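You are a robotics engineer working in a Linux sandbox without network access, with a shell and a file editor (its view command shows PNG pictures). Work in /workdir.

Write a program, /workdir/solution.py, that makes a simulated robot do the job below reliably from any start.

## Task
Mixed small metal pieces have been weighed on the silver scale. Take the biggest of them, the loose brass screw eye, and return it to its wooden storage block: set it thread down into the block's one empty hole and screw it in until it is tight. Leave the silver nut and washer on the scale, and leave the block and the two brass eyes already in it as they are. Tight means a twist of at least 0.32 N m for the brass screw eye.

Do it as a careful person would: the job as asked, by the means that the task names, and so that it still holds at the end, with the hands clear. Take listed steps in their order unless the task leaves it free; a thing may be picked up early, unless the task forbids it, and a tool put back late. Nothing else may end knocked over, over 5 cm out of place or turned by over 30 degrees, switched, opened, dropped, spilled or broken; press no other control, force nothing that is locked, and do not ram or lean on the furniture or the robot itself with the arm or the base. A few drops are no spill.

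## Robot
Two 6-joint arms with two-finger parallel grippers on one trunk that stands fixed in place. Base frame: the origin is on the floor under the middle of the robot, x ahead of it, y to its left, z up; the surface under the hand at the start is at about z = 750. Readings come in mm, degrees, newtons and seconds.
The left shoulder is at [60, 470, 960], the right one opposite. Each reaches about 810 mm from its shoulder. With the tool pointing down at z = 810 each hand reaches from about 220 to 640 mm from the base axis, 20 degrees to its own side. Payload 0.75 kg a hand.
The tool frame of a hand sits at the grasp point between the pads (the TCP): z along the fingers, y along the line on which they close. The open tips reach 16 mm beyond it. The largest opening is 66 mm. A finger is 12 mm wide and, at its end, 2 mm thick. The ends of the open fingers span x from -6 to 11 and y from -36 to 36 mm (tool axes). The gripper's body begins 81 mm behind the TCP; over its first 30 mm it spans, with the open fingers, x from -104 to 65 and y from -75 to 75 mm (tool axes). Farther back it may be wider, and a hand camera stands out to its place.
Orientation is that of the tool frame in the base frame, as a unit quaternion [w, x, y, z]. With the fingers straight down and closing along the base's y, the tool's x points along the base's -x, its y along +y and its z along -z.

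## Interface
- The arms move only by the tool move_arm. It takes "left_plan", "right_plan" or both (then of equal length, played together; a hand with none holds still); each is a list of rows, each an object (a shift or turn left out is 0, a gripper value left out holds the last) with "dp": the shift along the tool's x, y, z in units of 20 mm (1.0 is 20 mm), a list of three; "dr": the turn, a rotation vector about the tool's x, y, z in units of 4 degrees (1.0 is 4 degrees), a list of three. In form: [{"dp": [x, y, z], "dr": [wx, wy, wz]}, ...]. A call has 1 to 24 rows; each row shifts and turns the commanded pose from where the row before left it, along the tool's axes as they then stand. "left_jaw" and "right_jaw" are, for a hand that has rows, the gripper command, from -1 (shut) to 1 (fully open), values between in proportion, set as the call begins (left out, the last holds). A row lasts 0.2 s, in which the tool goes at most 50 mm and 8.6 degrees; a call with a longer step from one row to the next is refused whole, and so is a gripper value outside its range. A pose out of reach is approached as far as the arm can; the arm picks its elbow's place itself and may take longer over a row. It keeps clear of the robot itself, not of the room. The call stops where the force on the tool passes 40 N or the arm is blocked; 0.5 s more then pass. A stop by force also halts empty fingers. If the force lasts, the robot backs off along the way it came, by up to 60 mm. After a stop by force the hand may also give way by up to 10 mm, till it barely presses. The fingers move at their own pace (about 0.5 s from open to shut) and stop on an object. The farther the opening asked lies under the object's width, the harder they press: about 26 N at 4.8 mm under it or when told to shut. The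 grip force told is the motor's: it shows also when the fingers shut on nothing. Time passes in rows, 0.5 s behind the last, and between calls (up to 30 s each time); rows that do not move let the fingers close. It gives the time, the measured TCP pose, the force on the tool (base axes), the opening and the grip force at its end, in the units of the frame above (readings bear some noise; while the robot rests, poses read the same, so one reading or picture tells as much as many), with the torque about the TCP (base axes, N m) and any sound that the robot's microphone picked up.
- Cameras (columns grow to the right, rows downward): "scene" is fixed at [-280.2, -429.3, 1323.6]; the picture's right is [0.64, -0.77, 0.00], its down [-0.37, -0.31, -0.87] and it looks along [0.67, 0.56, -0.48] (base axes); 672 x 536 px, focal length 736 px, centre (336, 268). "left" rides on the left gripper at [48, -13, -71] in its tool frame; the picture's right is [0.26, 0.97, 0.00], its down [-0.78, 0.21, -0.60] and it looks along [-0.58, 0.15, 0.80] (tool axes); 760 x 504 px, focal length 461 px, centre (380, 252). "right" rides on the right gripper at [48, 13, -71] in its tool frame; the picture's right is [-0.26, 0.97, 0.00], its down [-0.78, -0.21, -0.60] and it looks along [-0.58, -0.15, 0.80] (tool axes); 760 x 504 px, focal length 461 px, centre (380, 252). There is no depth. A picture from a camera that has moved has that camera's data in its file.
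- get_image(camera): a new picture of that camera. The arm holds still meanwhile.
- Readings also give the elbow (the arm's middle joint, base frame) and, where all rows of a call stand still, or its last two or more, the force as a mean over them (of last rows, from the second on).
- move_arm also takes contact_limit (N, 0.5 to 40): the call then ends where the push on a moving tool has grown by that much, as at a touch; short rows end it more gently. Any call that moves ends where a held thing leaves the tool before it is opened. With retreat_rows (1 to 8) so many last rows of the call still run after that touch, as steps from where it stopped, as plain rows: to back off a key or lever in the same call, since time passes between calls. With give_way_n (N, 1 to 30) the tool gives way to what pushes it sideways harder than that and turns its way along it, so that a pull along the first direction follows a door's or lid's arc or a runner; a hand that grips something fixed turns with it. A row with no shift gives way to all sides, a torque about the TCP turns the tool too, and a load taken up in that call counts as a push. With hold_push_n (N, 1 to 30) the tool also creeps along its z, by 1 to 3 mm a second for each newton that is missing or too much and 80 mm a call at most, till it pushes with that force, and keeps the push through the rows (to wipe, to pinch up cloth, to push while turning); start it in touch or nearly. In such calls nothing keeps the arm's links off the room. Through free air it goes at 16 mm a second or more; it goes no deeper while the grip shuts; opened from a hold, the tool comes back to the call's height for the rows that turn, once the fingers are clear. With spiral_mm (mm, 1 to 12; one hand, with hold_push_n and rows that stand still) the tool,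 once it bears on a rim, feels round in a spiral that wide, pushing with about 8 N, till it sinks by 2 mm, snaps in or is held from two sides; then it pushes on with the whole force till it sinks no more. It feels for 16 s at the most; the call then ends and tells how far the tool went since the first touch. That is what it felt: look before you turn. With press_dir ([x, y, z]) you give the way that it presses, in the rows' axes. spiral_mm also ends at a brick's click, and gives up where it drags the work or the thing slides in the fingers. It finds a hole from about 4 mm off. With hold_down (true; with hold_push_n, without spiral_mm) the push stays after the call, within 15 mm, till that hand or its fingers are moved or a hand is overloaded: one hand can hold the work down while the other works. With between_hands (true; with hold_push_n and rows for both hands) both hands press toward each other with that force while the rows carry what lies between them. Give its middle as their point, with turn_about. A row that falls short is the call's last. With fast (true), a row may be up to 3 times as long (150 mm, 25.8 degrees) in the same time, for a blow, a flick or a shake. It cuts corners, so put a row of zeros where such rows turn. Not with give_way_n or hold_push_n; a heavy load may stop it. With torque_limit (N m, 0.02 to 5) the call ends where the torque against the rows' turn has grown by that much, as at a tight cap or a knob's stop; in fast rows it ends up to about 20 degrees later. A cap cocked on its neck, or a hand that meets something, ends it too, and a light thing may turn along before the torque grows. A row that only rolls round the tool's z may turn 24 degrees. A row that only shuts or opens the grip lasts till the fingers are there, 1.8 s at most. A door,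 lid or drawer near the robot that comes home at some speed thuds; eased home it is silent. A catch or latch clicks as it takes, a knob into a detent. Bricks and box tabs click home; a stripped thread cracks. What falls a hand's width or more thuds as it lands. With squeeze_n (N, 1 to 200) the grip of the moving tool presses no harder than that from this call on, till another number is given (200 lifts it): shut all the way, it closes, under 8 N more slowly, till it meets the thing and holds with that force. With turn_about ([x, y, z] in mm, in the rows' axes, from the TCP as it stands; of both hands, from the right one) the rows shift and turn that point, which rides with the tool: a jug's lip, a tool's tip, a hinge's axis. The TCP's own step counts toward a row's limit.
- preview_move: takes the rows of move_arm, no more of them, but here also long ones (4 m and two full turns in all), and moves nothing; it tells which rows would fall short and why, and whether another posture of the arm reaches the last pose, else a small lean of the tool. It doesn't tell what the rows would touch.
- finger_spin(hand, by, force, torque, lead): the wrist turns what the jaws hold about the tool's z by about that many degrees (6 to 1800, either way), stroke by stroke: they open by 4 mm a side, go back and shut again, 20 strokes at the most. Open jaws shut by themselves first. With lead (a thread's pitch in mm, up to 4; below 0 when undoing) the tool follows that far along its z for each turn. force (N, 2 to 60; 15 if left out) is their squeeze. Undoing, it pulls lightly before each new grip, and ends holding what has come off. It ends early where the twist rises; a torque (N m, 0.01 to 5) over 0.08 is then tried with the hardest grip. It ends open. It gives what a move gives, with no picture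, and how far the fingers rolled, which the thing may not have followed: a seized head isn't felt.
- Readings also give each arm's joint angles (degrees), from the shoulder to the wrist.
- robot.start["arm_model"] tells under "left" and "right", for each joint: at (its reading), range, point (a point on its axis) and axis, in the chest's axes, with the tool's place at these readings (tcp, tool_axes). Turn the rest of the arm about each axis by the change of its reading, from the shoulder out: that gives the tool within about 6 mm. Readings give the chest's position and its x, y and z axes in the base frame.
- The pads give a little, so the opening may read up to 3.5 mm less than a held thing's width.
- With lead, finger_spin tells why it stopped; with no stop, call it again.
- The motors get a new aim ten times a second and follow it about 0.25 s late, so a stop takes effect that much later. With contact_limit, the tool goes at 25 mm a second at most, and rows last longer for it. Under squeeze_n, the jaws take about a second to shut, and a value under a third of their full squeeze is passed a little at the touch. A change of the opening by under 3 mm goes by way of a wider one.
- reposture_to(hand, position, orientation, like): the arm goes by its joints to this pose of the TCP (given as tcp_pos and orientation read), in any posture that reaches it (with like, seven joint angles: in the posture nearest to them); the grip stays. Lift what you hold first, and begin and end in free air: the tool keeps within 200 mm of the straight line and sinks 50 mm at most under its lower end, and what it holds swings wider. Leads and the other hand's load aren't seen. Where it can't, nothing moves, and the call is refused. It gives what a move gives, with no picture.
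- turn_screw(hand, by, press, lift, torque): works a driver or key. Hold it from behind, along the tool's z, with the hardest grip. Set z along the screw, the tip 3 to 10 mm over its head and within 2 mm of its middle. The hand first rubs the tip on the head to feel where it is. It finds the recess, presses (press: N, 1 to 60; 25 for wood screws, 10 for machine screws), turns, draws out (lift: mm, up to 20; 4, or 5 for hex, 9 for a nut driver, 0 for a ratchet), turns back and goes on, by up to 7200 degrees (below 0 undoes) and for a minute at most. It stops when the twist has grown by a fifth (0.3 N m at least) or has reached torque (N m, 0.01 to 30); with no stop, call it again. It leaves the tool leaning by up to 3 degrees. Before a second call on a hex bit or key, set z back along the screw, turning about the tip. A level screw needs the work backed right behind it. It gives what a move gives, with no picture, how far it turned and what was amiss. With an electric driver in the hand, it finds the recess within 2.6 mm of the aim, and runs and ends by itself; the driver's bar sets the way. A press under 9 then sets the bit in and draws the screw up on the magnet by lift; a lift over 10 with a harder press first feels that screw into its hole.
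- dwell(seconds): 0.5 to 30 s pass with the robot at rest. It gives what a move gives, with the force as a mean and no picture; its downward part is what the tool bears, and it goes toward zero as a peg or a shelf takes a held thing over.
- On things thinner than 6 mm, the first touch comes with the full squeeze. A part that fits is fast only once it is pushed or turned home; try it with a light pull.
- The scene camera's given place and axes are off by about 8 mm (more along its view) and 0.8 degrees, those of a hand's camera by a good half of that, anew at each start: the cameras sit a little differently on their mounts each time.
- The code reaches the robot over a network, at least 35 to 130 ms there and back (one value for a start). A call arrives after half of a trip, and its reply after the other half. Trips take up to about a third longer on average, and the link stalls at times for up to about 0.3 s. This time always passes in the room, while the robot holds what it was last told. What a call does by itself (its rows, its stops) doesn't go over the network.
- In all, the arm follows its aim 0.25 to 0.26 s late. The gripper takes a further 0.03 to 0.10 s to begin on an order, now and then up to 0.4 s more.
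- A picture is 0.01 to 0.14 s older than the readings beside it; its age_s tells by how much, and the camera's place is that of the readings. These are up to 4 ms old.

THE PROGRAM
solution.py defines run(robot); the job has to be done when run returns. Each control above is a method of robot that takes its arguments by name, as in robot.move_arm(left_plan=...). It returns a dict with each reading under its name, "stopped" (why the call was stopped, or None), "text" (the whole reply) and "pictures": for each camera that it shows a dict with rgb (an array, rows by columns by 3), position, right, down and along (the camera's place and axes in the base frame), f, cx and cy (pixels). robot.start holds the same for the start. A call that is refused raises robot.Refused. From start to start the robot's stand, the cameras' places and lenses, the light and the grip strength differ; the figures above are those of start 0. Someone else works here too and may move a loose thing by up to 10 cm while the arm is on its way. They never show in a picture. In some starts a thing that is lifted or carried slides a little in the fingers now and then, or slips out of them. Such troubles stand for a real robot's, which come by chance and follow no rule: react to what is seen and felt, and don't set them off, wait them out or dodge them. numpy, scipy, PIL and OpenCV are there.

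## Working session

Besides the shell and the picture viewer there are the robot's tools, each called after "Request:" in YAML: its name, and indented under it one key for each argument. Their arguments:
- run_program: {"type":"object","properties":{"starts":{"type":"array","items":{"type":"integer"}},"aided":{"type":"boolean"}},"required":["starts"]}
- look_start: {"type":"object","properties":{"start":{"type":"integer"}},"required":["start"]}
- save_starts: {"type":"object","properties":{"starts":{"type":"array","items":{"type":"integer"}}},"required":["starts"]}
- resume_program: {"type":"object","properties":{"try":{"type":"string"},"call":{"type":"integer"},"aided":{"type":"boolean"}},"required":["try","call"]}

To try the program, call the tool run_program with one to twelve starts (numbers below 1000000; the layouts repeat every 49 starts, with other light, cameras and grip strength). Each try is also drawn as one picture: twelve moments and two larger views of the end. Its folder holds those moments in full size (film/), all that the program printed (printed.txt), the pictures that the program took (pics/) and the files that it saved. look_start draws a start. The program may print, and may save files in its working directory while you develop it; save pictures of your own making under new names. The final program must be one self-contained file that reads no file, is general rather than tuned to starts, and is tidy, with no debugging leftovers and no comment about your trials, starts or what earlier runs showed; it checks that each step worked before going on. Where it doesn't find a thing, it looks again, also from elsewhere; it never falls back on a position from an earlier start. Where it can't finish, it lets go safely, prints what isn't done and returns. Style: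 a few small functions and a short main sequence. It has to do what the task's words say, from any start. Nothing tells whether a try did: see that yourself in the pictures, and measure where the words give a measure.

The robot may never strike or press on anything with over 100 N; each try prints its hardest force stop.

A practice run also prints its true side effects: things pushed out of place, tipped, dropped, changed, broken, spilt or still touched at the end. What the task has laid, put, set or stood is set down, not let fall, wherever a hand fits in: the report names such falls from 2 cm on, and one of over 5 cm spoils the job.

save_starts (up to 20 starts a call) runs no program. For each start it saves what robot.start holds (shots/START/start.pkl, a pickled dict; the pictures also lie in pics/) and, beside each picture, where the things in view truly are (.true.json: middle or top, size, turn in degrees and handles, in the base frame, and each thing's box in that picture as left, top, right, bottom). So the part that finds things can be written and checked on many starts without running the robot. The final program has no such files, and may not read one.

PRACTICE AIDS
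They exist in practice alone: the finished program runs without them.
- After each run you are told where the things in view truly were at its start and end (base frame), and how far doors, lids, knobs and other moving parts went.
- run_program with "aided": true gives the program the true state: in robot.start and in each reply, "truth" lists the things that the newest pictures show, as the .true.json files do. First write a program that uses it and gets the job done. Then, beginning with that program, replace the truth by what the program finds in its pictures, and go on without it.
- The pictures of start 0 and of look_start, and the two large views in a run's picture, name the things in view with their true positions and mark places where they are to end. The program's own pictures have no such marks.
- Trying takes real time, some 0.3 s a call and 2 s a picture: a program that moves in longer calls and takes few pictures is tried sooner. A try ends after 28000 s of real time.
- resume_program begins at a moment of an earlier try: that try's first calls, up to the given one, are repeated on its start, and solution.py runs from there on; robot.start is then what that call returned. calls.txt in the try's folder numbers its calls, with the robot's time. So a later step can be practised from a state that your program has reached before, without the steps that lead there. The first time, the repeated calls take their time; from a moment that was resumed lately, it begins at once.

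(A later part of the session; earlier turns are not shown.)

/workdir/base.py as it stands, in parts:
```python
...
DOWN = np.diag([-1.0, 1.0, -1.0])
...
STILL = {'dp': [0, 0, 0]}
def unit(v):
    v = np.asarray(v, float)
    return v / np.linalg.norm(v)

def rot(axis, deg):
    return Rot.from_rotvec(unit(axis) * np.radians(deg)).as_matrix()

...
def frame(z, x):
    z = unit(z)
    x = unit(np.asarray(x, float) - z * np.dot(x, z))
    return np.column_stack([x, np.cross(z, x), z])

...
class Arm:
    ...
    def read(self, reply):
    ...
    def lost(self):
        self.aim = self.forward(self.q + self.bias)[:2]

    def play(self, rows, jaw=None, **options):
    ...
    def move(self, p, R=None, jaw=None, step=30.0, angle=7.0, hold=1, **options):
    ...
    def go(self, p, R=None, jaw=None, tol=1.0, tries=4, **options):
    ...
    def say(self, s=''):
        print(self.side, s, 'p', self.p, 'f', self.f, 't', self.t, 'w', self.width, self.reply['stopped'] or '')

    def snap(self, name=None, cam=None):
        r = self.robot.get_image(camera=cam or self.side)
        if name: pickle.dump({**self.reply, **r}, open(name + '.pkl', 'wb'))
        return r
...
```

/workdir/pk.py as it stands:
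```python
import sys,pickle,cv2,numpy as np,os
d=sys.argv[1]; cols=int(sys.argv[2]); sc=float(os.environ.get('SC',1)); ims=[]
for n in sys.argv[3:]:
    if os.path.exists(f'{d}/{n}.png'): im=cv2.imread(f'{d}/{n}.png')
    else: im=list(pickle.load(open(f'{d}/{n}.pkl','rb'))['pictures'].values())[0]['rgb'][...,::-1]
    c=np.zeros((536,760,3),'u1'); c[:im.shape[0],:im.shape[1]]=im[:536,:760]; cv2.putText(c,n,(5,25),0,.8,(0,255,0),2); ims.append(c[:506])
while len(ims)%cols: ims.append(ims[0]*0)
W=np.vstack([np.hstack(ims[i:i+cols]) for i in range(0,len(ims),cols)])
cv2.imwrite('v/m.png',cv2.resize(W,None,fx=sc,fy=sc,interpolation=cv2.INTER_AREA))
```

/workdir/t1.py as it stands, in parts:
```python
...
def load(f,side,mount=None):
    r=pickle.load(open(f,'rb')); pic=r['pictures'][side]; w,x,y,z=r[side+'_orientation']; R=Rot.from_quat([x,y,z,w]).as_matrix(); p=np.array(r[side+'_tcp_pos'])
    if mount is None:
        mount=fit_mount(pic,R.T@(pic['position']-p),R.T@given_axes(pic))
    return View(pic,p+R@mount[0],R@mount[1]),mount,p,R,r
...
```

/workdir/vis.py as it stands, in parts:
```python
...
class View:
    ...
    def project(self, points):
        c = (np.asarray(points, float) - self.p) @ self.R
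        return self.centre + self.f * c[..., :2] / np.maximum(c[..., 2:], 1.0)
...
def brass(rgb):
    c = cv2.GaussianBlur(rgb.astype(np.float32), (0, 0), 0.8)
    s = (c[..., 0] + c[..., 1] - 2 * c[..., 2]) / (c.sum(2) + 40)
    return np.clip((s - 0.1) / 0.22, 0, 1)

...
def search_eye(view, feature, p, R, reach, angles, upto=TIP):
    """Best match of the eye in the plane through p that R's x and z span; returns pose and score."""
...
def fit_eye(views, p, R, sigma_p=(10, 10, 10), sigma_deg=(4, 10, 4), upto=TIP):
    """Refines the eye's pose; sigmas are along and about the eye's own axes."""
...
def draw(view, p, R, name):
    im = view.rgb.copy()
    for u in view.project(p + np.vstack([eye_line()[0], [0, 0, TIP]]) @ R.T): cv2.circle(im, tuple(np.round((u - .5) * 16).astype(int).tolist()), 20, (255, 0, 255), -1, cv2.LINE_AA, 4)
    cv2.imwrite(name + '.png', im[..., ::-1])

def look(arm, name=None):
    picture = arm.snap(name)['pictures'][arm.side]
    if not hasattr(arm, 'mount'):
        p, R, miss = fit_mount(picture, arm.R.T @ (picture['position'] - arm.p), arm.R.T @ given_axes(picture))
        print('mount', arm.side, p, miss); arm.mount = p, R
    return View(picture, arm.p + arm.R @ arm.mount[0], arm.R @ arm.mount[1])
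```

Request:
run_program:
  starts: [0]
  aided: true

```text
start 0: the program ran to its end; ended at 40 s after 36 calls; force stops 0; side effects: block eye is still touched; picture: runs/011_start0/film.png
truly, at the start (base frame, mm): test block middle [310.0, -130.0, 772.0], turned -90.0 degrees; brass screw eye middle [310.0, -190.0, 804.0], turned -90.0 degrees; brass screw eye middle [310.0, -130.0, 804.0], turned -90.0 degrees; brass screw eye middle [330.0, 191.0, 771.0], turned -95.0 degrees; parts scale tare button middle [244.0, 155.0, 769.0], slid to -0.0 (shut 0.0, open 2.0); parts scale middle [330.0, 210.0, 759.0], turned -90.0 degrees; nut middle [390.0, 250.0, 772.0], turned -90.0 degrees; washer middle [290.0, 265.0, 769.0], turned -90.0 degrees; spring clamp middle [647.0, 40.0, 796.0], turned 60.0 degrees; screw eye middle [646.0, -67.0, 793.0], turned -75.0 degrees; clamp lever middle [662.0, 33.0, 796.0], turned to -0.0 degrees (shut 0.0, open 27.0); clamp lever middle [709.0, -82.0, 796.0], turned to -0.0 degrees (shut 0.0, open 27.0); spring clamp middle [708.0, -66.0, 796.0], turned 1.0 degrees
truly, at the end (base frame, mm): test block middle [310.0, -130.0, 772.0], turned -90.0 degrees; brass screw eye middle [330.0, 191.0, 833.0], turned -88.0 degrees; parts scale middle [330.0, 210.0, 759.0], turned -90.0 degrees; washer middle [290.0, 265.0, 769.0], turned -90.0 degrees; nut middle [390.0, 250.0, 772.0], turned -90.0 degrees; parts scale tare button middle [244.0, 155.0, 769.0], slid to -0.0 (shut 0.0, open 2.0); brass screw eye middle [310.0, -130.0, 804.0], turned -90.0 degrees; clamp tray middle [512.0, 410.0, 766.0], turned -90.0 degrees; brass screw eye middle [310.0, -190.0, 804.0], turned -90.0 degrees; spring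 clamp middle [647.0, 40.0, 796.0], turned 60.0 degrees; clamp lever middle [662.0, 33.0, 796.0], turned to -0.0 degrees (shut 0.0, open 27.0); screw eye middle [646.0, -67.0, 793.0], turned -75.0 degrees; foam pad middle [685.0, 8.0, 770.0]; eye tray middle [512.0, 565.0, 766.0], turned -90.0 degrees; screw eye middle [725.0, 43.0, 793.0], turned -109.0 degrees; spring clamp middle [708.0, -66.0, 796.0], turned 1.0 degrees
truly, parts that move: parts scale tare button slides from 0 (shut) to 2 (open) mm: -0 at the start, -0 to -0 on the way, -0 at the end; clamp lever turns from 0 (shut) to 27 (open) degrees: -0 at the start, -0 to -0 on the way, -0 at the end; clamp lever turns from 0 (shut) to 27 (open) degrees: -0 at the start, -0 to -0 on the way, -0 at the end; clamp lever turns from 0 (shut) to 27 (open) degrees: -0 at the start, -0 to -0 on the way, -0 at the end
right go [ 310 -130  950] n=1 err [ 1.  -1.  -3.6] [-0.34  0.07  0.07] p [ 311.  -131.   946.4] f [-12.4 -13.7  -3.1] t [ 0.2  -0.37 -0.08] w 66.0 
mount right [ 51.1   13.85 -75.75] 0.27953644812569606
left go [330 150 950] n=1 err [ 0.8 -0.1 -1.1] [-0.05  0.02  0.25] p [330.8 149.9 948.9] f [ 2.9 -3.1  5.1] t [-0.04 -0.31  0.08] w 66.1 
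mount left [ 52.97 -15.45 -70.77] 0.2637589626526543
[327.64 174.79 767.81] [-0.03  1.    0.  ] 0.722141543737994
left go [327.86 166.29 826.87] n=1 err [-0.26 -0.49  0.03] [-0.08  0.24 -0.35] p [327.6 165.8 826.9] f [ 4.9 -3.1  6.4] t [0.15 0.31 0.02] w 66.1 
[330.28 168.09 768.  ] [-0.04  1.    0.02] [-0.01 -0.02  1.  ] 0.9910501220732256
left go [329.64 184.57 802.61] n=1 err [ 0.56 -0.27  0.49] [ 0.24 -0.08  0.02] p [330.2 184.3 803.1] f [ 2.5 -4.4  4.7] t [0.16 0.29 0.07] w 66.1 
[331.23 167.34 768.57] [-0.04  1.    0.02] [-0.02 -0.02  1.  ] 0.9961209627179979
left go [329.74 203.81 795.13] n=2 err [-0.44  0.59 -0.33] [-0.25  0.24  0.24] p [329.3 204.4 794.8] f [-6.   4.6  2.5] t [-0.17 -0.29 -0.05] w 20.3 
left near [329.74 203.81 783.13] p [329.3 203.4 783.8] f [-2.5  4.5  5.5] t [0.19 0.28 0.03] w 20.3 
left touch p [329.5 203.3 783.7] f [0.1 2.4 8.9] t [0.05 0.19 0.04] w 20.4 
chest axes: [[1.0, 0.0, 0.0001], [0.0, 1.0, 0.0], [-0.0001, 0.0, 1.0]]
left closed p [329.1 202.6 783.6] f [-0.5  0.8  8.7] t [0.18 0.24 0.01] w 4.7 
left go [329.1 202.6 823.6] n=3 err [ 0.2 -0.9 -0.1] [0.32 0.33 0.4 ] p [329.3 201.7 823.5] f [-3.8  2.5 -9.2] t [-0.14 -0.27 -0.08] w 4.7 
[([310.0, -130.0, 772.0], -90.0, 0), ([328.0, 189.0, 811.0], 101.0, 91), ([310.0, -130.0, 804.0], -90.0, 0), ([310.0, -190.0, 804.0], -90.0, 0)]
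left go [330.   205.71 834.09] n=4 err [ 0.   -0.01  0.11] [-0.18  0.04 -0.11] p [330.  205.7 834.2] f [ 2.  -2.3 -2.1] t [ 0.29 -0.17  0.07] w 4.7 
[([310.0, -130.0, 772.0], -90.0, 0), ([330.0, 191.0, 833.0], -88.0, 49), ([310.0, -130.0, 804.0], -90.0, 0), ([310.0, -190.0, 804.0], -90.0, 0)]
right go [330.    85.15 964.85] n=1 err [-1.3   0.15 -4.75] [-0.28  0.11  0.57] p [328.7  85.3 960.1] f [ -9.3 -15.8   0. ] t [-0.22  0.28  0.24] w 66.0 
right go [330.   138.18 881.82] n=4 err [ 0.    0.22 -2.52] [-0.1  -0.03  0.07] p [330.  138.4 879.3] f [-0.1 -0.1 -9.8] t [ 0.27 -0.14 -0.22] w 66.0 
right go [330.   138.18 881.82] n=1 err [-0.3  -0.18  0.18] [-0.08 -0.15  0.06] p [329.7 138.  882. ] f [10.4 17.4 -4.8] t [-0.24  0.08  0.22] w 66.0
```

```bash
cd /workdir; SC=.7 python3 pk.py runs/011_start0 3 b2_20 b4 b5 b7 b8 b9 b10 b11 b12
```

```text
(no output)
```

View /workdir/v/m.png

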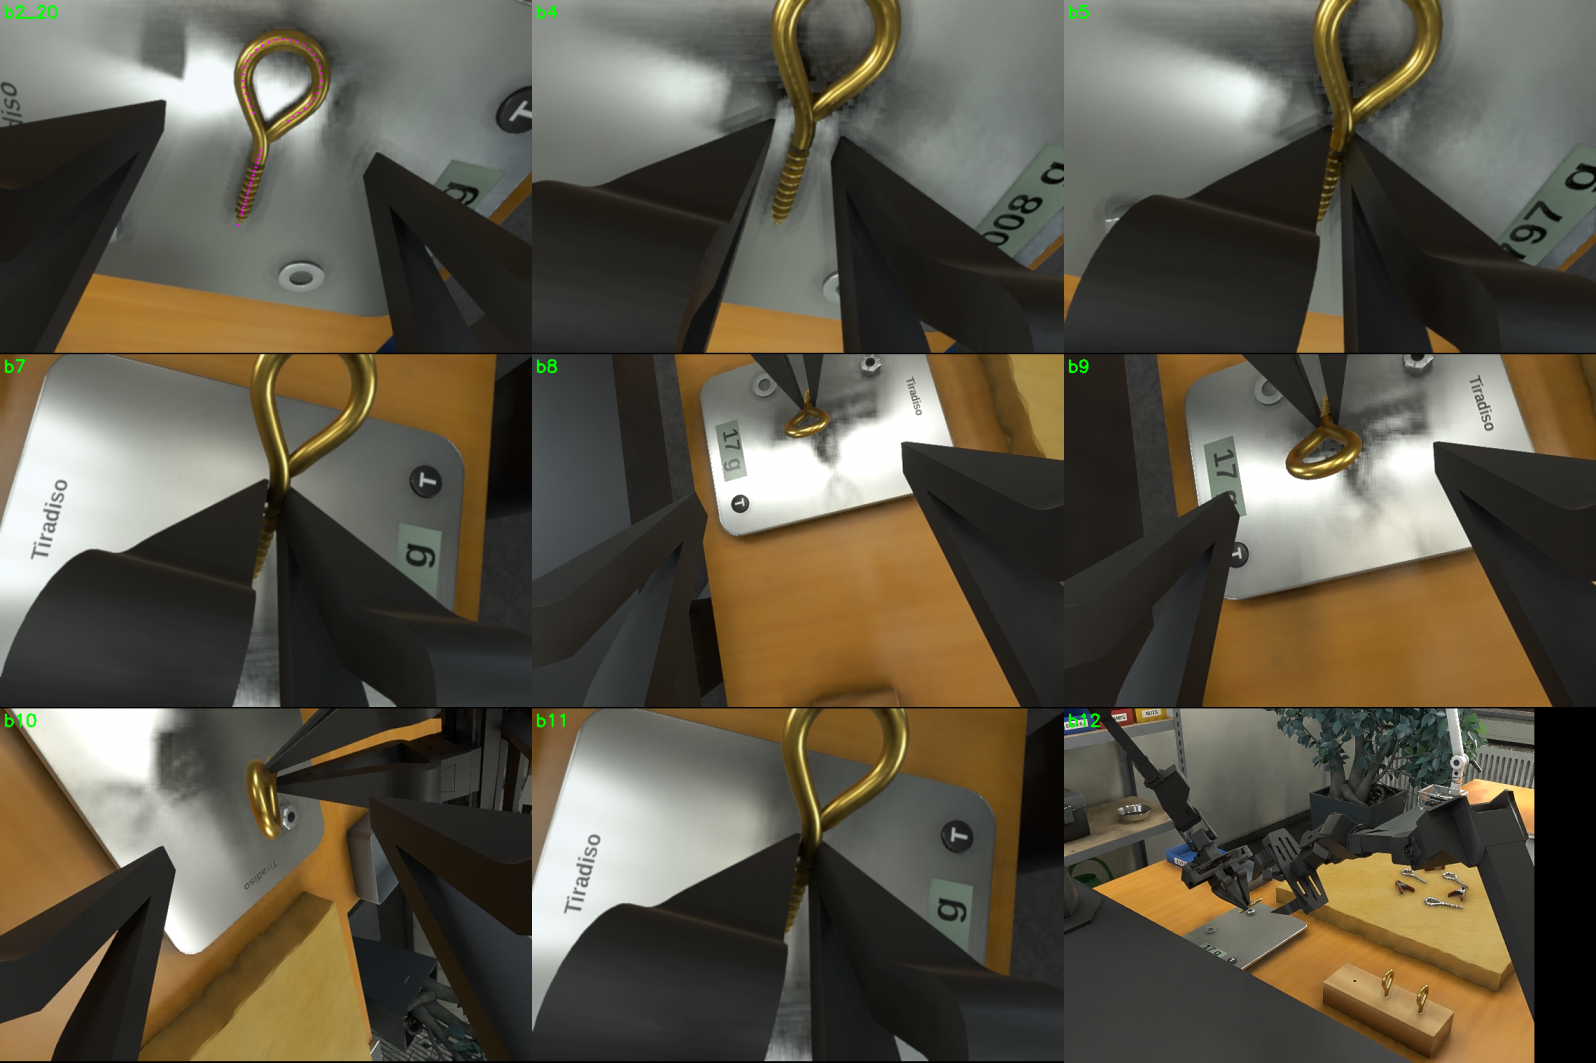

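```bash
cd /workdir; cat > exp6.py <<'E'
def tr(r): print('TRUE',[(t['centre'],t['yaw'],t['tilt']) for t in r['truth'] if 'brass' in t['name'] or 'block' in t['name']])
def find_hole(view,p,reach):
    g=(np.arange(-reach*3,reach*3)+.5)/3
    uv=view.project(p+g[None,:,None]*[1,0,0]+g[:,None,None]*[0,1,0]).astype('f4')-.5
    flat=np.log(cv2.remap(view.rgb[...,:2].mean(2).astype('f4'),uv[...,0],uv[...,1],cv2.INTER_LINEAR)+10)
    inner=cv2.GaussianBlur(flat,(0,0),2.5)
    k=np.zeros((41,41),'u1'); cv2.circle(k,(20,20),14,1,5)
    sc=cv2.erode(cv2.GaussianBlur(flat,(0,0),1.5),k)-inner
    _,s,_,at=cv2.minMaxLoc(cv2.GaussianBlur(sc,(0,0),1.5))
    return p+[g[at[0]],g[at[1]],0],s
def run(robot):
    L, Rr = Arm(robot, 'left'), Arm(robot, 'right')
    Rr.go([310, -90, 950], DOWN @ rot([0,1,0], 25), tries=1); v=look(Rr,'b0')
    hole,s=find_hole(v,np.array([310,-70,795.]),20); print('hole',hole,s)
    L.read(Rr.reply)
    L.go([330, 150, 950], DOWN @ rot([0,1,0], 30), tries=1)
    v=look(L,'b1'); F=brass(v.rgb)
    p,R,s=search_eye(v,F,np.array([330,150,771.]),frame([1,0,0],[0,1,0]),100,range(0,360,8))
    p,R,s=fit_eye([(v,F)],p,R); print(p,R[:,2],s)
    for h,b in ((45,45),(20,20)):
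        G=frame([0,0,-1],-R[:,2]); g=p+R[:,2]*34-G[:,0]*2.5+[0,0,14]
        L.go(g+[0,0,h]+G[:,0]*b,G,tol=2)
        v=look(L,f'b2_{h}'); F=brass(v.rgb)
        p,R,s=search_eye(v,F,p,R,15,range(-8,9,4)); p,R,s=fit_eye([(v,F)],p,R); print(p,R[:,2],R[:,1],s); draw(v,p,R,f'b2_{h}')
    G=frame([0,0,-1],-R[:,2]); g=p+R[:,2]*35-G[:,0]*2.5+[0,0,14]
    L.go(g+[0,0,12],G,jaw=-0.4)
    L.move(g+[0,0,3],G,step=4); L.say(f'near {g}')
    L.play([STILL]*8,hold_push_n=2); L.say('touch'); L.lost()
    L.play([STILL]*3,jaw=-1); L.say('closed'); L.snap('b5')
    L.go(L.p+[0,0,40],G,tol=3)
    a=unit([0,1,-1]); n=unit([0,1,1])
    H=np.array([330,170,850.]); LR=frame(-n,-a)
    L.go(H+a*35-LR[:,0]*2.5+n*14,LR); tr(L.snap('b7'))
    Rr.read(L.reply)
    p,R=H,frame(a,[1,0,0])
    Rr.go(H-a*70+n*20,frame(a,n),tries=1)
    for i,(d,up) in enumerate(((40,15),(25,0))):
        n=R[:,1]*np.sign(R[2,1]); a=R[:,2]
        Rr.go(p-a*d+n*up,frame(a,n),tol=2); v=look(Rr,f'b9_{i}'); F=brass(v.rgb)
        p,R,s=search_eye(v,F,p,R,25,range(-12,13,4),upto=30); print(p,R[:,2],s); p,R,s=fit_eye([(v,F)],p,R,upto=32); print(p,R[:,2],R[:,1],s); draw(v,p,R,f'b9_{i}')
    a=R[:,2]; G=frame(a,-R[:,0]*np.sign(R[0,0]))
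    Rr.go(p-a*35,G,jaw=-0.2,tol=2)
    Rr.go(p-a*DEPTH,G,step=10); Rr.snap('b10'); L.snap('b11')
    Rr.play([STILL]*4,jaw=-1); Rr.say('closed'); L.read(Rr.reply); L.say(); tr(Rr.snap('b12'))
    L.play([STILL]*2,jaw=0)
    L.go(L.p-L.R[:,2]*40+L.R[:,0]*20,tries=1); tr(L.snap('b13')); Rr.read(L.reply); Rr.say(); Rr.snap('b14')
    L.go(L.p+[0,60,60],tries=1); Rr.read(L.reply)
    Rr.go([330,60,900],DOWN,tries=1)
    Rr.go(hole+[0,0,69+DEPTH+20],DOWN); tr(Rr.snap('b15'))
    Rr.go(hole+[0,0,69+DEPTH+5],DOWN); tr(Rr.snap('b16'))
    pickle.dump((robot.start['arm_model'],L.mount,Rr.mount,L.bias,Rr.bias),open('state.pkl','wb'))
DEPTH=0
E
cat base.py vis.py exp6.py > solution.py
cat > last.sh <<'E'
ls -d runs/* | tail -1
E
```

```text
(no output)
```

Request:
run_program:
  starts: [0]
  aided: true

```text
start 0: the program ran to its end; ended at 61 s after 52 calls; force stops 0; side effects: block eye is still touched; picture: runs/012_start0/film.png
truly, at the start (base frame, mm): test block middle [310.0, -130.0, 772.0], turned -90.0 degrees; brass screw eye middle [310.0, -190.0, 804.0], turned -90.0 degrees; brass screw eye middle [310.0, -130.0, 804.0], turned -90.0 degrees; brass screw eye middle [330.0, 191.0, 771.0], turned -95.0 degrees; parts scale tare button middle [244.0, 155.0, 769.0], slid to -0.0 (shut 0.0, open 2.0); parts scale middle [330.0, 210.0, 759.0], turned -90.0 degrees; nut middle [390.0, 250.0, 772.0], turned -90.0 degrees; washer middle [290.0, 265.0, 769.0], turned -90.0 degrees; spring clamp middle [647.0, 40.0, 796.0], turned 60.0 degrees; screw eye middle [646.0, -67.0, 793.0], turned -75.0 degrees; clamp lever middle [662.0, 33.0, 796.0], turned to -0.0 degrees (shut 0.0, open 27.0); clamp lever middle [709.0, -82.0, 796.0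], turned to -0.0 degrees (shut 0.0, open 27.0); spring clamp middle [708.0, -66.0, 796.0], turned 1.0 degrees
truly, at the end (base frame, mm): test block middle [310.0, -130.0, 772.0], turned -90.0 degrees; brass screw eye middle [309.0, -71.0, 846.0], turned -92.0 degrees; brass screw eye middle [310.0, -130.0, 804.0], turned -90.0 degrees; brass screw eye middle [310.0, -190.0, 804.0], turned -90.0 degrees; washer middle [290.0, 265.0, 769.0], turned -90.0 degrees; nut middle [390.0, 250.0, 772.0], turned -90.0 degrees; parts scale middle [330.0, 210.0, 759.0], turned -90.0 degrees; parts scale tare button middle [244.0, 155.0, 769.0], slid to -0.0 (shut 0.0, open 2.0); clamp tray middle [512.0, 410.0, 766.0], turned -90.0 degrees; screw eye middle [646.0, -67.0, 793.0], turned -75.0 degrees; spring clamp middle [647.0, 40.0, 796.0], turned 60.0 degrees; clamp lever middle [662.0, 33.0, 796.0], turned to -0.0 degrees (shut 0.0, open 27.0); eye tray middle [512.0, 565.0, 766.0], turned -90.0 degrees; foam pad middle [685.0, 8.0, 770.0]; spring clamp middle [708.0, -66.0, 796.0], turned 1.0 degrees; clamp lever middle [709.0, -82.0, 796.0], turned to -0.0 degrees (shut 0.0, open 27.0)
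truly, parts that move: parts scale tare button slides from 0 (shut) to 2 (open) mm: -0 at the start, -0 to -0 on the way, -0 at the end; clamp lever turns from 0 (shut) to 27 (open) degrees: -0 at the start, -0 to -0 on the way, -0 at the end; clamp lever turns from 0 (shut) to 27 (open) degrees: -0 at the start, -0 to -0 on the way, -0 at the end; clamp lever turns from 0 (shut) to 27 (open) degrees: -0 at the start, -0 to -0 on the way, -0 at the end
.03 -0.07] p [331.9 152.8 888.8] f [-12.8 -21.5   0.3] t [ 0.28 -0.1  -0.15] w 66.0 
[326.51 172.13 847.87] [ 0.07  0.71 -0.71] 0.6899092793464661
[326.32 172.82 844.28] [ 0.07  0.73 -0.68] [ 0.06 -0.69 -0.72] 0.990550103801749
right go [324.66 154.65 861.37] n=3 err [ 0.04  0.35 -0.57] [-0.13 -0.08 -0.01] p [324.7 155.  860.8] f [-2.6 -3.3 -6.4] t [ 0.25 -0.15 -0.18] w 66.0 
[325.42 173.61 843.47] [ 0.2   0.72 -0.66] 0.6044010519981384
[325.29 174.57 844.07] [ 0.07  0.73 -0.68] [ 0.05 -0.69 -0.73] 0.9555585747841249
right go [322.87 149.1  867.95] n=1 err [ 2.83  3.1  -8.65] [  4.54  49.59 -46.79] p [325.7 152.2 859.3] f [-3.6 -7.4 -0.5] t [ 0.    0.08 -0.03] w 26.0 stopped in row 6 (right hand): the held thing left the tool; the commanded pose is now the measured one
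right go [325.29 174.57 844.07] n=4 err [-0.09 -1.27 -4.87] [-0.43  0.09 -0.15] p [325.2 173.3 839.2] f [ 4.6  8.4 -7.9] t [ 0.24 -0.12 -0.17] w 26.0 
right closed p [324.8 174.5 843.1] f [12.  22.8 -0.4] t [-0.26  0.12  0.2 ] w 4.9 
left  p [328.8 206.6 832.1] f [-1.5 -0.3  2. ] t [ 0.26 -0.18  0.06] w 5.0 
TRUE [([310.0, -130.0, 772.0], -90.0, 0), ([328.0, 190.0, 831.0], -94.0, 51), ([310.0, -130.0, 804.0], -90.0, 0), ([310.0, -190.0, 804.0], -90.0, 0)]
left go [328.38 220.83 873.69] n=1 err [ 2.12 -0.33  5.71] [-0.44 -1.31  0.01] p [330.5 220.5 879.4] f [10.9 -5.3 -7.8] t [ 0.07 -0.23  0.23] w 33.1 
TRUE [([310.0, -130.0, 772.0], -90.0, 0), ([329.0, 190.0, 831.0], -93.0, 51), ([310.0, -130.0, 804.0], -90.0, 0), ([310.0, -190.0, 804.0], -90.0, 0)]
right  p [324.9 174.2 843.4] f [ 9.2 19.1  1.7] t [-0.2   0.12  0.12] w 4.9 
left go [330.5 280.5 939.4] n=1 err [-3.4  0.4  1.6] [ 0.23  0.01 -0.18] p [327.1 280.9 941. ] f [ -0.7  -1.7 -10.8] t [ 0.01 -0.23  0.27] w 33.1 
right go [330  60 900] n=1 err [-7.1 -5.7  2.4] [1.26 0.34 1.03] p [322.9  54.3 902.4] f [-12.7 -27.2  -3.6] t [ 0.38 -0.03  0.01] w 5.0 
right go [309.83 -73.17 884.  ] n=4 err [-0.03 -0.03  1.  ] [ 0.   -0.11  0.11] p [309.8 -73.2 885. ] f [2.  2.2 6.3] t [-0.29  0.33 -0.04] w 5.0 
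TRUE [([310.0, -130.0, 772.0], -90.0, 0), ([309.0, -71.0, 863.0], -92.0, 4), ([310.0, -130.0, 804.0], -90.0, 0), ([310.0, -190.0, 804.0], -90.0, 0)]
right go [309.83 -73.17 869.  ] n=2 err [-0.43  0.27 -0.6 ] [-0.11 -0.23  0.23] p [309.4 -72.9 868.4] f [ -6.4 -10.    1.1] t [-0.02  0.16 -0.1 ] w 5.0 
TRUE [([310.0, -130.0, 772.0], -90.0, 0), ([309.0, -71.0, 846.0], -92.0, 4), ([310.0, -130.0, 804.0], -90.0, 0), ([310.0, -190.0, 804.0], -90.0, 0)]
```

```bash
cd /workdir; head -20 runs/012_start0/printed.txt | cut -c1-200; SC=.7 python3 pk.py runs/012_start0 3 b9_0 b9_1 b10 b11 b12 b13 b14 b15 b16
```

```text
right go [310 -90 950] n=1 err [ 2.3 -0.3 -5.3] [-0.34 -0.04  0.07] p [312.3 -90.3 944.7] f [-13.3 -16.3  -3.5] t [ 0.22 -0.36 -0.09] w 66.0 
mount right [ 51.35  13.61 -75.65] 0.2468637207079542
hole [309.83 -73.17 795.  ] 0.8054277300834656
left go [330 150 950] n=1 err [ 0.9 -0.3 -1.2] [-0.14 -0.2  -0.08] p [330.9 149.7 948.8] f [ 2.7 -3.   4.9] t [-0.11 -0.35  0.03] w 66.1 
mount left [ 52.97 -15.42 -70.81] 0.26689095406135027
[327.83 174.92 768.  ] [-0.03  1.    0.  ] 0.7256535486052164
left go [328.05 166.43 827.07] n=1 err [-0.35 -0.33 -0.07] [-0.08  0.24 -0.04] p [327.7 166.1 827. ] f [ 4.1 -3.2  5.6] t [0.21 0.27 0.06] w 66.1 
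[330.73 167.7  768.41] [-0.04  1.    0.02] [-0.02 -0.02  1.  ] 0.9915799075034218
left go [330.06 184.18 802.99] n=1 err [ 0.74  0.72 -0.49] [0.16 0.   0.08] p [330.8 184.9 802.5] f [ 2.1 -4.8  5.7] t [ 0.26  0.16 -0.04] w 66.1 
[331.24 167.42 768.74] [-0.04  1.    0.01] [-0.02 -0.01  1.  ] 0.9934721935848461
left go [329.71 204.88 794.99] n=2 err [ 0.49  0.52 -0.39] [-0.24 -0.09  0.09] p [330.2 205.4 794.6] f [ 6.6 -8.2  0.4] t [ 0.25  0.18 -0.05] w 20.2 
left near [329.71 204.88 782.99] p [328.6 205.2 784.8] f [-2.4  4.   5.8] t [ 0.25  0.21 -0.03] w 20.2 
left touch p [328.9 204.7 783.5] f [-4.4  4.1  8.2] t [-0.07  0.   -0.01] w 20.2 
left closed p [328.2 204.3 783.7] f [-4.   2.9  8.2] t [ 0.13  0.1  -0.01] w 5.0 
left go [328.2 204.3 823.7] n=3 err [-0.6  0.3 -0.9] [ 0.08  0.08 -0.23] p [327.6 204.6 822.8] f [ 3.  -0.5 -8.4] t [-0.19 -0.28 -0.07] w 5.0 
left go [330.   206.42 833.38] n=4 err [ 0.2  -0.82 -0.08] [-0.18 -0.04  0.11] p [330.2 205.6 833.3] f [ 2.9 -0.6  5.7] t [-0.14  0.14 -0.26] w 5.0 
TRUE [([310.0, -130.0, 772.0], -90.0, 0), ([330.0, 190.0, 833.0], -89.0, 46), ([310.0, -130.0, 804.0], -90.0, 0), ([310.0, -190.0, 804.0], -90.0, 0)]
right go [330.   134.64 913.64] n=1 err [-1.9  -0.14 -4.54] [-0.36  0.31  0.3 ] p [328.1 134.5 909.1] f [-10.4 -18.4   2.1] t [-0.18  0.29  0.2 ] w 66.0 
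right go [330.   152.32 888.89] n=1 err [ 1.9   0.48 -0.09] [-0.1   0.03 -0.07] p [331.9 152.8 888.8] f [-12.8 -21.5   0.3] t [ 0.28 -0.1  -0.15] w 66.0 
[326.51 172.13 847.87] [ 0.07  0.71 -0.71] 0.6899092793464661
```

View /workdir/v/m.png

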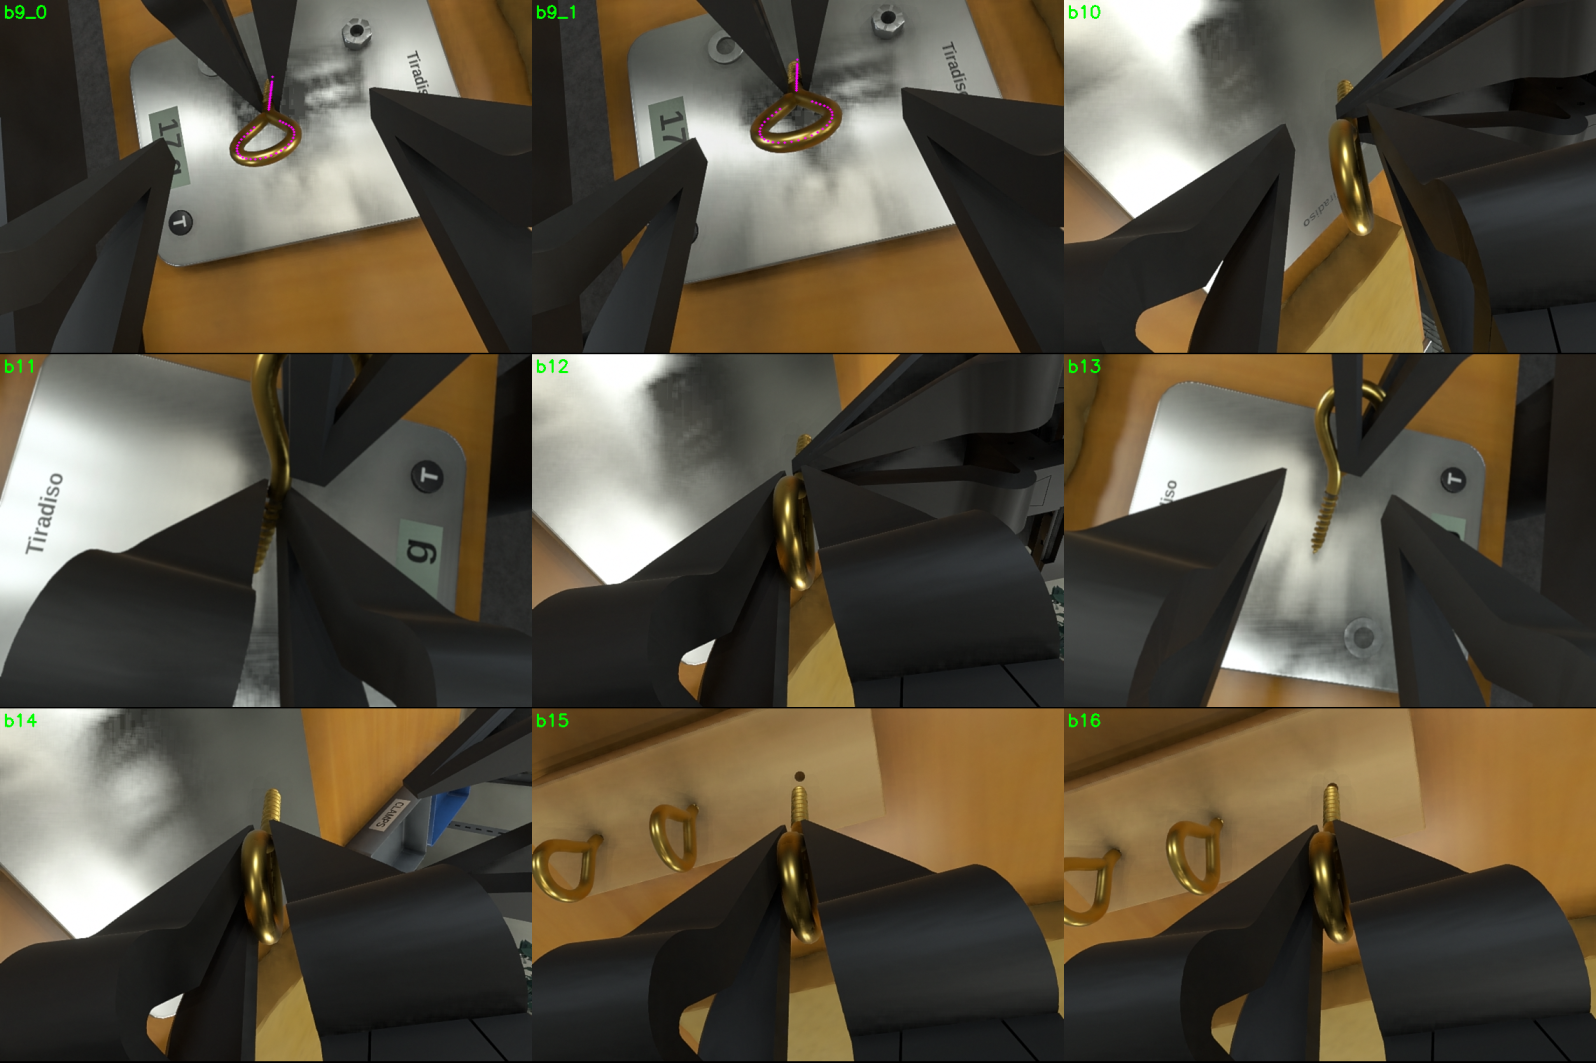

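```bash
cd /workdir; tail -3 runs/012_start0/calls.txt; cat > res.py <<'E'
def tr(r): print('TRUE',[(t['centre'],t['yaw'],t['tilt']) for t in r['truth'] if ('brass' in t['name'] and abs(t['centre'][2]-804)+abs(t['centre'][0]-310)+(t['yaw']!=-90)>0) or 'block' in t['name']])
def restore(robot,run):
    model,lm,rm,lb,rb=pickle.load(open(f'/workdir/runs/{run}/state.pkl','rb'))
    robot.start['arm_model']=model
    if 'left_tcp_pos' not in robot.start: robot.start.update(robot.dwell(seconds=.5))
    L,Rr=Arm(robot,'left'),Arm(robot,'right'); L.mount,Rr.mount,L.bias,Rr.bias=lm,rm,lb,rb; L.lost(); Rr.lost()
    return L,Rr
def extra(r):
    print('   ', [l for l in r['text'].split('\n') if not l.startswith(('left','right_','chest','time','right joints'))])
E
cat > exp7.py <<'E'
def run(robot):
    L,A=restore(robot,'012_start0')
    A.say()
    A.move(A.p+[1,1,-5],DOWN,step=3); A.say('down'); tr(A.snap('c0'))
    A.play([STILL]*8,hold_push_n=3); A.say('push'); extra(A.reply); tr(A.snap('c1'))
    A.play([STILL]*8,hold_push_n=8,spiral_mm=4); A.say('spiral'); extra(A.reply); tr(A.snap('c2'))
    for i in range(4):
        A.play([{'dr':[0,0,7.5/4]}]*4,hold_push_n=6); A.say(f'turn {np.degrees(A.q[5]):.0f}'); extra(A.reply); tr(A.snap(f'c3_{i}'))
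E
cat base.py vis.py res.py exp7.py > solution.py
```

```text
50 59.6 s move_arm
51 60.7 s move_arm
52 60.8 s get_image
```

Request:
resume_program:
  try: "012_start0"
  call: 51
  aided: true

```text
start 0: the program ran to its end; ended at 86 s after 14 calls; force stops 0; side effects: block eye is still touched; picture: runs/013_start0/film.png
truly, at the start (base frame, mm): test block middle [310.0, -130.0, 772.0], turned -90.0 degrees; brass screw eye middle [310.0, -190.0, 804.0], turned -90.0 degrees; brass screw eye middle [310.0, -130.0, 804.0], turned -90.0 degrees; brass screw eye middle [330.0, 191.0, 771.0], turned -95.0 degrees; parts scale tare button middle [244.0, 155.0, 769.0], slid to -0.0 (shut 0.0, open 2.0); parts scale middle [330.0, 210.0, 759.0], turned -90.0 degrees; nut middle [390.0, 250.0, 772.0], turned -90.0 degrees; washer middle [290.0, 265.0, 769.0], turned -90.0 degrees; spring clamp middle [647.0, 40.0, 796.0], turned 60.0 degrees; screw eye middle [646.0, -67.0, 793.0], turned -75.0 degrees; clamp lever middle [662.0, 33.0, 796.0], turned to -0.0 degrees (shut 0.0, open 27.0); clamp lever middle [709.0, -82.0, 796.0], turned to -0.0 degrees (shut 0.0, open 27.0); spring clamp middle [708.0, -66.0, 796.0], turned 1.0 degrees
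truly, at the end (base frame, mm): test block middle [310.0, -130.0, 772.0], turned -90.0 degrees; brass screw eye middle [438.0, -26.0, 791.0], turned 150.0 degrees; brass screw eye middle [310.0, -130.0, 804.0], turned -90.0 degrees; washer middle [290.0, 265.0, 769.0], turned -90.0 degrees; nut middle [390.0, 250.0, 772.0], turned -90.0 degrees; parts scale middle [330.0, 210.0, 759.0], turned -90.0 degrees; brass screw eye middle [310.0, -190.0, 804.0], turned -90.0 degrees; screw eye middle [646.0, -67.0, 793.0], turned -75.0 degrees; spring clamp middle [647.0, 40.0, 796.0], turned 60.0 degrees; clamp lever middle [662.0, 33.0, 796.0], turned to -0.0 degrees (shut 0.0, open 27.0); parts scale tare button middle [244.0, 155.0, 769.0], slid to -0.0 (shut 0.0, open 2.0); foam pad middle [685.0, 8.0, 770.0]; spring clamp middle [708.0, -66.0, 796.0], turned 1.0 degrees; clamp lever middle [709.0, -82.0, 796.0], turned to -0.0 degrees (shut 0.0, open 27.0); clamp tray middle [512.0, 410.0, 766.0], turned -90.0 degrees; screw eye middle [725.0, 43.0, 793.0], turned -109.0 degrees
truly, parts that move: parts scale tare button slides from 0 (shut) to 2 (open) mm: -0 at the start, -0 to -0 on the way, -0 at the end; clamp lever turns from 0 (shut) to 27 (open) degrees: -0 at the start, -0 to -0 on the way, -0 at the end; clamp lever turns from 0 (shut) to 27 (open) degrees: -0 at the start, -0 to -0 on the way, -0 at the end; clamp lever turns from 0 (shut) to 27 (open) degrees: -0 at the start, -0 to -0 on the way, -0 at the end
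right  p [451.5 -24.5 960.6] f [ -8.3 -12.9   0.2] t [-0.29 -0.05 -0.25] w 4.2 
right down p [440.3 -36.4 942.4] f [-8.1 -9.2 -0.6] t [ 0.2  -0.35 -0.02] w 4.2 
TRUE [([310.0, -130.0, 772.0], -90.0, 0), ([434.0, -33.0, 903.0], -91.0, 5)]
right push p [438.7 -38.5 894.7] f [24.4 28.4  0.6] t [-0.4   0.18 -0.02] w 4.2 
    []
TRUE [([310.0, -130.0, 772.0], -90.0, 0), ([431.0, -37.0, 856.0], -92.0, 7)]
right spiral p [438.7 -38.6 831.1] f [-0.7  0.2  0.2] t [-0.17  0.03  0.05] w 4.2 
    []
TRUE [([310.0, -130.0, 772.0], -90.0, 0), ([432.0, -36.0, 792.0], -92.0, 6)]
right turn 78 p [441.  -35.9 830.4] f [8.2 9.3 8.6] t [-0.13  0.24  0.05] w 4.2 
    []
TRUE [([310.0, -130.0, 772.0], -90.0, 0), ([434.0, -31.0, 792.0], -121.0, 7)]
right turn 108 p [442.7 -36.  829.8] f [ 1.  -0.2  7.1] t [-0.05 -0.16  0.08] w 4.2 
    []
TRUE [([310.0, -130.0, 772.0], -90.0, 0), ([436.0, -30.0, 792.0], -150.0, 9)]
right turn 138 p [444.6 -36.9 828.6] f [16.7 16.1 13.7] t [-0.19  0.37  0.07] w 3.9 
    []
TRUE [([310.0, -130.0, 772.0], -90.0, 0), ([438.0, -28.0, 791.0], -180.0, 13)]
right turn 168 p [442.9 -36.8 827.9] f [-6.3 -7.9  7. ] t [ 0.27 -0.03  0.06] w 4.0 
    []
TRUE [([310.0, -130.0, 772.0], -90.0, 0), ([438.0, -26.0, 791.0], 150.0, 15)]
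```

```bash
cd /workdir; python3 - <<'E'
s=open('exp6.py').read()
s=s.replace("def run(robot):","def prefix(robot):").replace("    Rr.go(p-a*35,G,jaw=-0.2,tol=2)\n","    Rr.move(p-a*45)\n    Rr.go(p-a*45,G,tries=1)\n    Rr.go(p-a*38,G,jaw=-0.2,tol=2)\n")
s=s.replace("DEPTH=0","    return L,Rr,hole\nDEPTH=0")
s=s[s.index('def find_hole'):]
import re
for n in ['b5','b11']: s=s.replace(f"; L.snap('{n}')","")
s=s.replace("; tr(Rr.snap('b15'))","").replace("; Rr.snap('b14')","").replace("; Rr.snap('b10')","")
open('pre.py','w').write(s)
s=open('exp7.py').read()
s=s.replace("L,A=restore(robot,'012_start0')","L,A,hole=prefix(robot); print('======')")
open('exp7.py','w').write(s)
E
cat base.py vis.py res.py pre.py exp7.py > solution.py
```

```text
(no output)
```

Request:
run_program:
  starts: [0]
  aided: true

```text
start 0: the program ran to its end; ended at 87 s after 63 calls; force stops 0; side effects: block eye is still touched; picture: runs/014_start0/film.png
truly, at the start (base frame, mm): test block middle [310.0, -130.0, 772.0], turned -90.0 degrees; brass screw eye middle [310.0, -190.0, 804.0], turned -90.0 degrees; brass screw eye middle [310.0, -130.0, 804.0], turned -90.0 degrees; brass screw eye middle [330.0, 191.0, 771.0], turned -95.0 degrees; parts scale tare button middle [244.0, 155.0, 769.0], slid to -0.0 (shut 0.0, open 2.0); parts scale middle [330.0, 210.0, 759.0], turned -90.0 degrees; nut middle [390.0, 250.0, 772.0], turned -90.0 degrees; washer middle [290.0, 265.0, 769.0], turned -90.0 degrees; spring clamp middle [647.0, 40.0, 796.0], turned 60.0 degrees; screw eye middle [646.0, -67.0, 793.0], turned -75.0 degrees; clamp lever middle [662.0, 33.0, 796.0], turned to -0.0 degrees (shut 0.0, open 27.0); clamp lever middle [709.0,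 -82.0, 796.0], turned to -0.0 degrees (shut 0.0, open 27.0); spring clamp middle [708.0, -66.0, 796.0], turned 1.0 degrees
truly, at the end (base frame, mm): test block middle [314.0, -140.0, 772.0], turned -91.0 degrees; brass screw eye middle [315.0, -80.0, 837.0], turned 150.0 degrees; brass screw eye middle [314.0, -140.0, 804.0], turned -91.0 degrees; brass screw eye middle [313.0, -200.0, 804.0], turned -91.0 degrees; washer middle [290.0, 265.0, 769.0], turned -90.0 degrees; nut middle [390.0, 250.0, 772.0], turned -90.0 degrees; parts scale middle [330.0, 210.0, 759.0], turned -90.0 degrees; parts scale tare button middle [244.0, 155.0, 769.0], slid to -0.0 (shut 0.0, open 2.0); clamp tray middle [512.0, 410.0, 766.0], turned -90.0 degrees; screw eye middle [646.0, -67.0, 793.0], turned -75.0 degrees; spring clamp middle [647.0, 40.0, 796.0], turned 60.0 degrees; clamp lever middle [662.0, 33.0, 796.0], turned to -0.0 degrees (shut 0.0, open 27.0); eye tray middle [512.0, 565.0, 766.0], turned -90.0 degrees; foam pad middle [685.0, 8.0, 770.0]; spring clamp middle [708.0, -66.0, 796.0], turned 1.0 degrees; clamp lever middle [709.0, -82.0, 796.0], turned to -0.0 degrees (shut 0.0, open 27.0)
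truly, parts that move: parts scale tare button slides from 0 (shut) to 2 (open) mm: -0 at the start, -0 to -0 on the way, -0 at the end; clamp lever turns from 0 (shut) to 27 (open) degrees: -0 at the start, -0 to -0 on the way, -0 at the end; clamp lever turns from 0 (shut) to 27 (open) degrees: -0 at the start, -0 to -0 on the way, -0 at the end; clamp lever turns from 0 (shut) to 27 (open) degrees: -0 at the start, -0 to -0 on the way, -0 at the end
41.3] n=1 err [-1.2 -1.   1.2] [ 0.   -0.36 -0.02] p [332.7 278.1 942.5] f [ -1.2  -1.1 -10.7] t [ 0.01 -0.2   0.25] w 33.1 
right go [330  60 900] n=1 err [-6.8 -9.3 -3.4] [0.34 0.46 0.46] p [323.2  50.7 896.6] f [-13.8 -27.7  -3.4] t [ 0.4  -0.09  0.02] w 4.9 
right go [309.83 -73.5  884.  ] n=2 err [ 0.07  0.2  -0.9 ] [-0.23  0.11  0.  ] p [309.9 -73.3 883.1] f [ 9.3 14.  -3.8] t [-0.22  0.26 -0.03] w 4.9 
right go [309.83 -73.5  869.  ] n=3 err [0.07 0.4  0.5 ] [ 0.11  0.   -0.11] p [309.9 -73.1 869.5] f [ 2.2  4.8 -0.9] t [-0.19  0.09 -0.05] w 4.8 
TRUE [([310.0, -130.0, 772.0], -90.0, 0), ([309.0, -71.0, 847.0], -93.0, 6)]
======
right  p [309.9 -73.1 869.5] f [ 2.2  4.8 -0.9] t [-0.19  0.09 -0.05] w 4.8 
right down p [310.8 -72.6 865.1] f [ -7.2 -11.5   2. ] t [-0.29  0.28  0.01] w 4.8 
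TRUE [([310.0, -130.0, 772.0], -90.0, 0), ([310.0, -70.0, 842.0], -92.0, 6)]
right push p [312.6 -70.2 861.5] f [-4.2 -8.7  8.9] t [-0.12  0.09  0.01] w 4.8 
    []
TRUE [([311.0, -128.0, 772.0], -90.0, 0), ([312.0, -68.0, 838.0], -91.0, 6), ([311.0, -128.0, 804.0], -90.0, 0)]
right spiral p [317.4 -78.6 859.4] f [12.5 15.9 11.2] t [-0.17  0.37  0.01] w 4.9 
    ['the right tool went since the first touch: [5.2, -8.4, -1.9]']
TRUE [([317.0, -136.0, 772.0], -91.0, 0), ([318.0, -76.0, 838.0], -89.0, 0), ([317.0, -136.0, 804.0], -91.0, 0), ([315.0, -196.0, 804.0], -91.0, 0)]
right turn 86 p [316.4 -79.1 858.9] f [10.2 15.3 12.1] t [-0.41  0.12  0.07] w 4.9 
    []
TRUE [([316.0, -137.0, 772.0], -91.0, 0), ([317.0, -77.0, 838.0], -118.0, 0), ([316.0, -137.0, 804.0], -91.0, 0), ([315.0, -197.0, 804.0], -91.0, 0)]
right turn 116 p [316.3 -79.  858.5] f [ 7.8 10.  12.1] t [-0.26  0.15  0.  ] w 4.9 
    []
TRUE [([315.0, -138.0, 772.0], -91.0, 0), ([317.0, -78.0, 838.0], -148.0, 0), ([315.0, -138.0, 804.0], -91.0, 0), ([314.0, -198.0, 804.0], -91.0, 0)]
right turn 146 p [316.5 -79.5 858. ] f [ 6.3 10.1 11.7] t [-0.28  0.11  0.  ] w 4.9 
    []
TRUE [([315.0, -139.0, 772.0], -91.0, 0), ([315.0, -79.0, 837.0], -178.0, 0), ([315.0, -139.0, 804.0], -91.0, 0), ([314.0, -199.0, 804.0], -91.0, 0)]
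right turn 175 p [317.3 -80.2 857.8] f [ 9.  12.9 13.7] t [-0.38 -0.02  0.06] w 4.9 
    ['right hand out of reach, approached as far as the arm can: row 4 (row 4: joint 6 at its end (1 is at the shoulder); short by 0.0 mm and 0.0 degrees)']
TRUE [([314.0, -140.0, 772.0], -91.0, 0), ([315.0, -80.0, 837.0], 150.0, 0), ([314.0, -140.0, 804.0], -91.0, 0), ([313.0, -200.0, 804.0], -91.0, 0)]
```

```bash
cd /workdir; sed -n 22,36p runs/014_start0/printed.txt | cut -c1-220; SC=.7 python3 pk.py runs/014_start0 3 b16 c0 c1 c2 c3_0 c3_3
```

```text
right go [328.56 153.57 867.35] n=1 err [-0.46 -0.87 -0.75] [-0.15  0.29  0.  ] p [328.1 152.7 866.6] f [12.8 21.9 -5.3] t [-0.27  0.16  0.23] w 66.0 
[329.8  171.88 850.14] [ 0.27  0.71 -0.65] 0.593000590801239
[329.86 172.88 850.78] [ 0.07  0.73 -0.68] [ 0.07 -0.68 -0.73] 0.9445022487688137
right go [326.75 140.09 881.44] n=1 err [-0.95 -0.39  0.16] [-0.05 -0.01 -0.39] p [325.8 139.7 881.6] f [12.2 20.  -6.1] t [-0.23  0.21  0.17] w 66.0 
right go [327.23 145.19 876.67] n=3 err [ 0.77 -0.09  1.03] [ 0.04 -0.14 -0.07] p [328.  145.1 877.7] f [-10.  -17.6   2.7] t [ 0.08 -0.06 -0.09] w 25.8 
right go [329.86 172.88 850.78] n=2 err [0.34 0.52 0.52] [0.04 0.17 0.06] p [330.2 173.4 851.3] f [-11.6 -21.3   3.9] t [ 0.26 -0.15 -0.18] w 25.8 
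right closed p [330.4 173.8 851.7] f [ -5.6 -11.1   5.2] t [ 0.02 -0.01  0.1 ] w 5.4 
left  p [334.4 204.7 839.8] f [ 2.9 -0.5 -5.1] t [-0.08  0.13  0.05] w 5.0 
TRUE [([310.0, -130.0, 772.0], -90.0, 0), ([334.0, 189.0, 840.0], -88.0, 50)]
left go [333.37 219.08 882.27] n=1 err [ 0.53  0.02 -0.97] [ 0.08  0.01 -0.18] p [333.9 219.1 881.3] f [ -0.6  -1.2 -10.2] t [ 0.09 -0.2   0.26] w 33.1 
TRUE [([310.0, -130.0, 772.0], -90.0, 0), ([334.0, 189.0, 839.0], -89.0, 49)]
right  p [330.3 174.  851. ] f [-4.9 -8.6  4.2] t [ 0.01 -0.02  0.04] w 5.4 
left go [333.9 279.1 941.3] n=1 err [-1.2 -1.   1.2] [ 0.   -0.36 -0.02] p [332.7 278.1 942.5] f [ -1.2  -1.1 -10.7] t [ 0.01 -0.2   0.25] w 33.1 
right go [330  60 900] n=1 err [-6.8 -9.3 -3.4] [0.34 0.46 0.46] p [323.2  50.7 896.6] f [-13.8 -27.7  -3.4] t [ 0.4  -0.09  0.02] w 4.9 
right go [309.83 -73.5  884.  ] n=2 err [ 0.07  0.2  -0.9 ] [-0.23  0.11  0.  ] p [309.9 -73.3 883.1] f [ 9.3 14.  -3.8] t [-0.22  0.26 -0.03] w 4.9 
```

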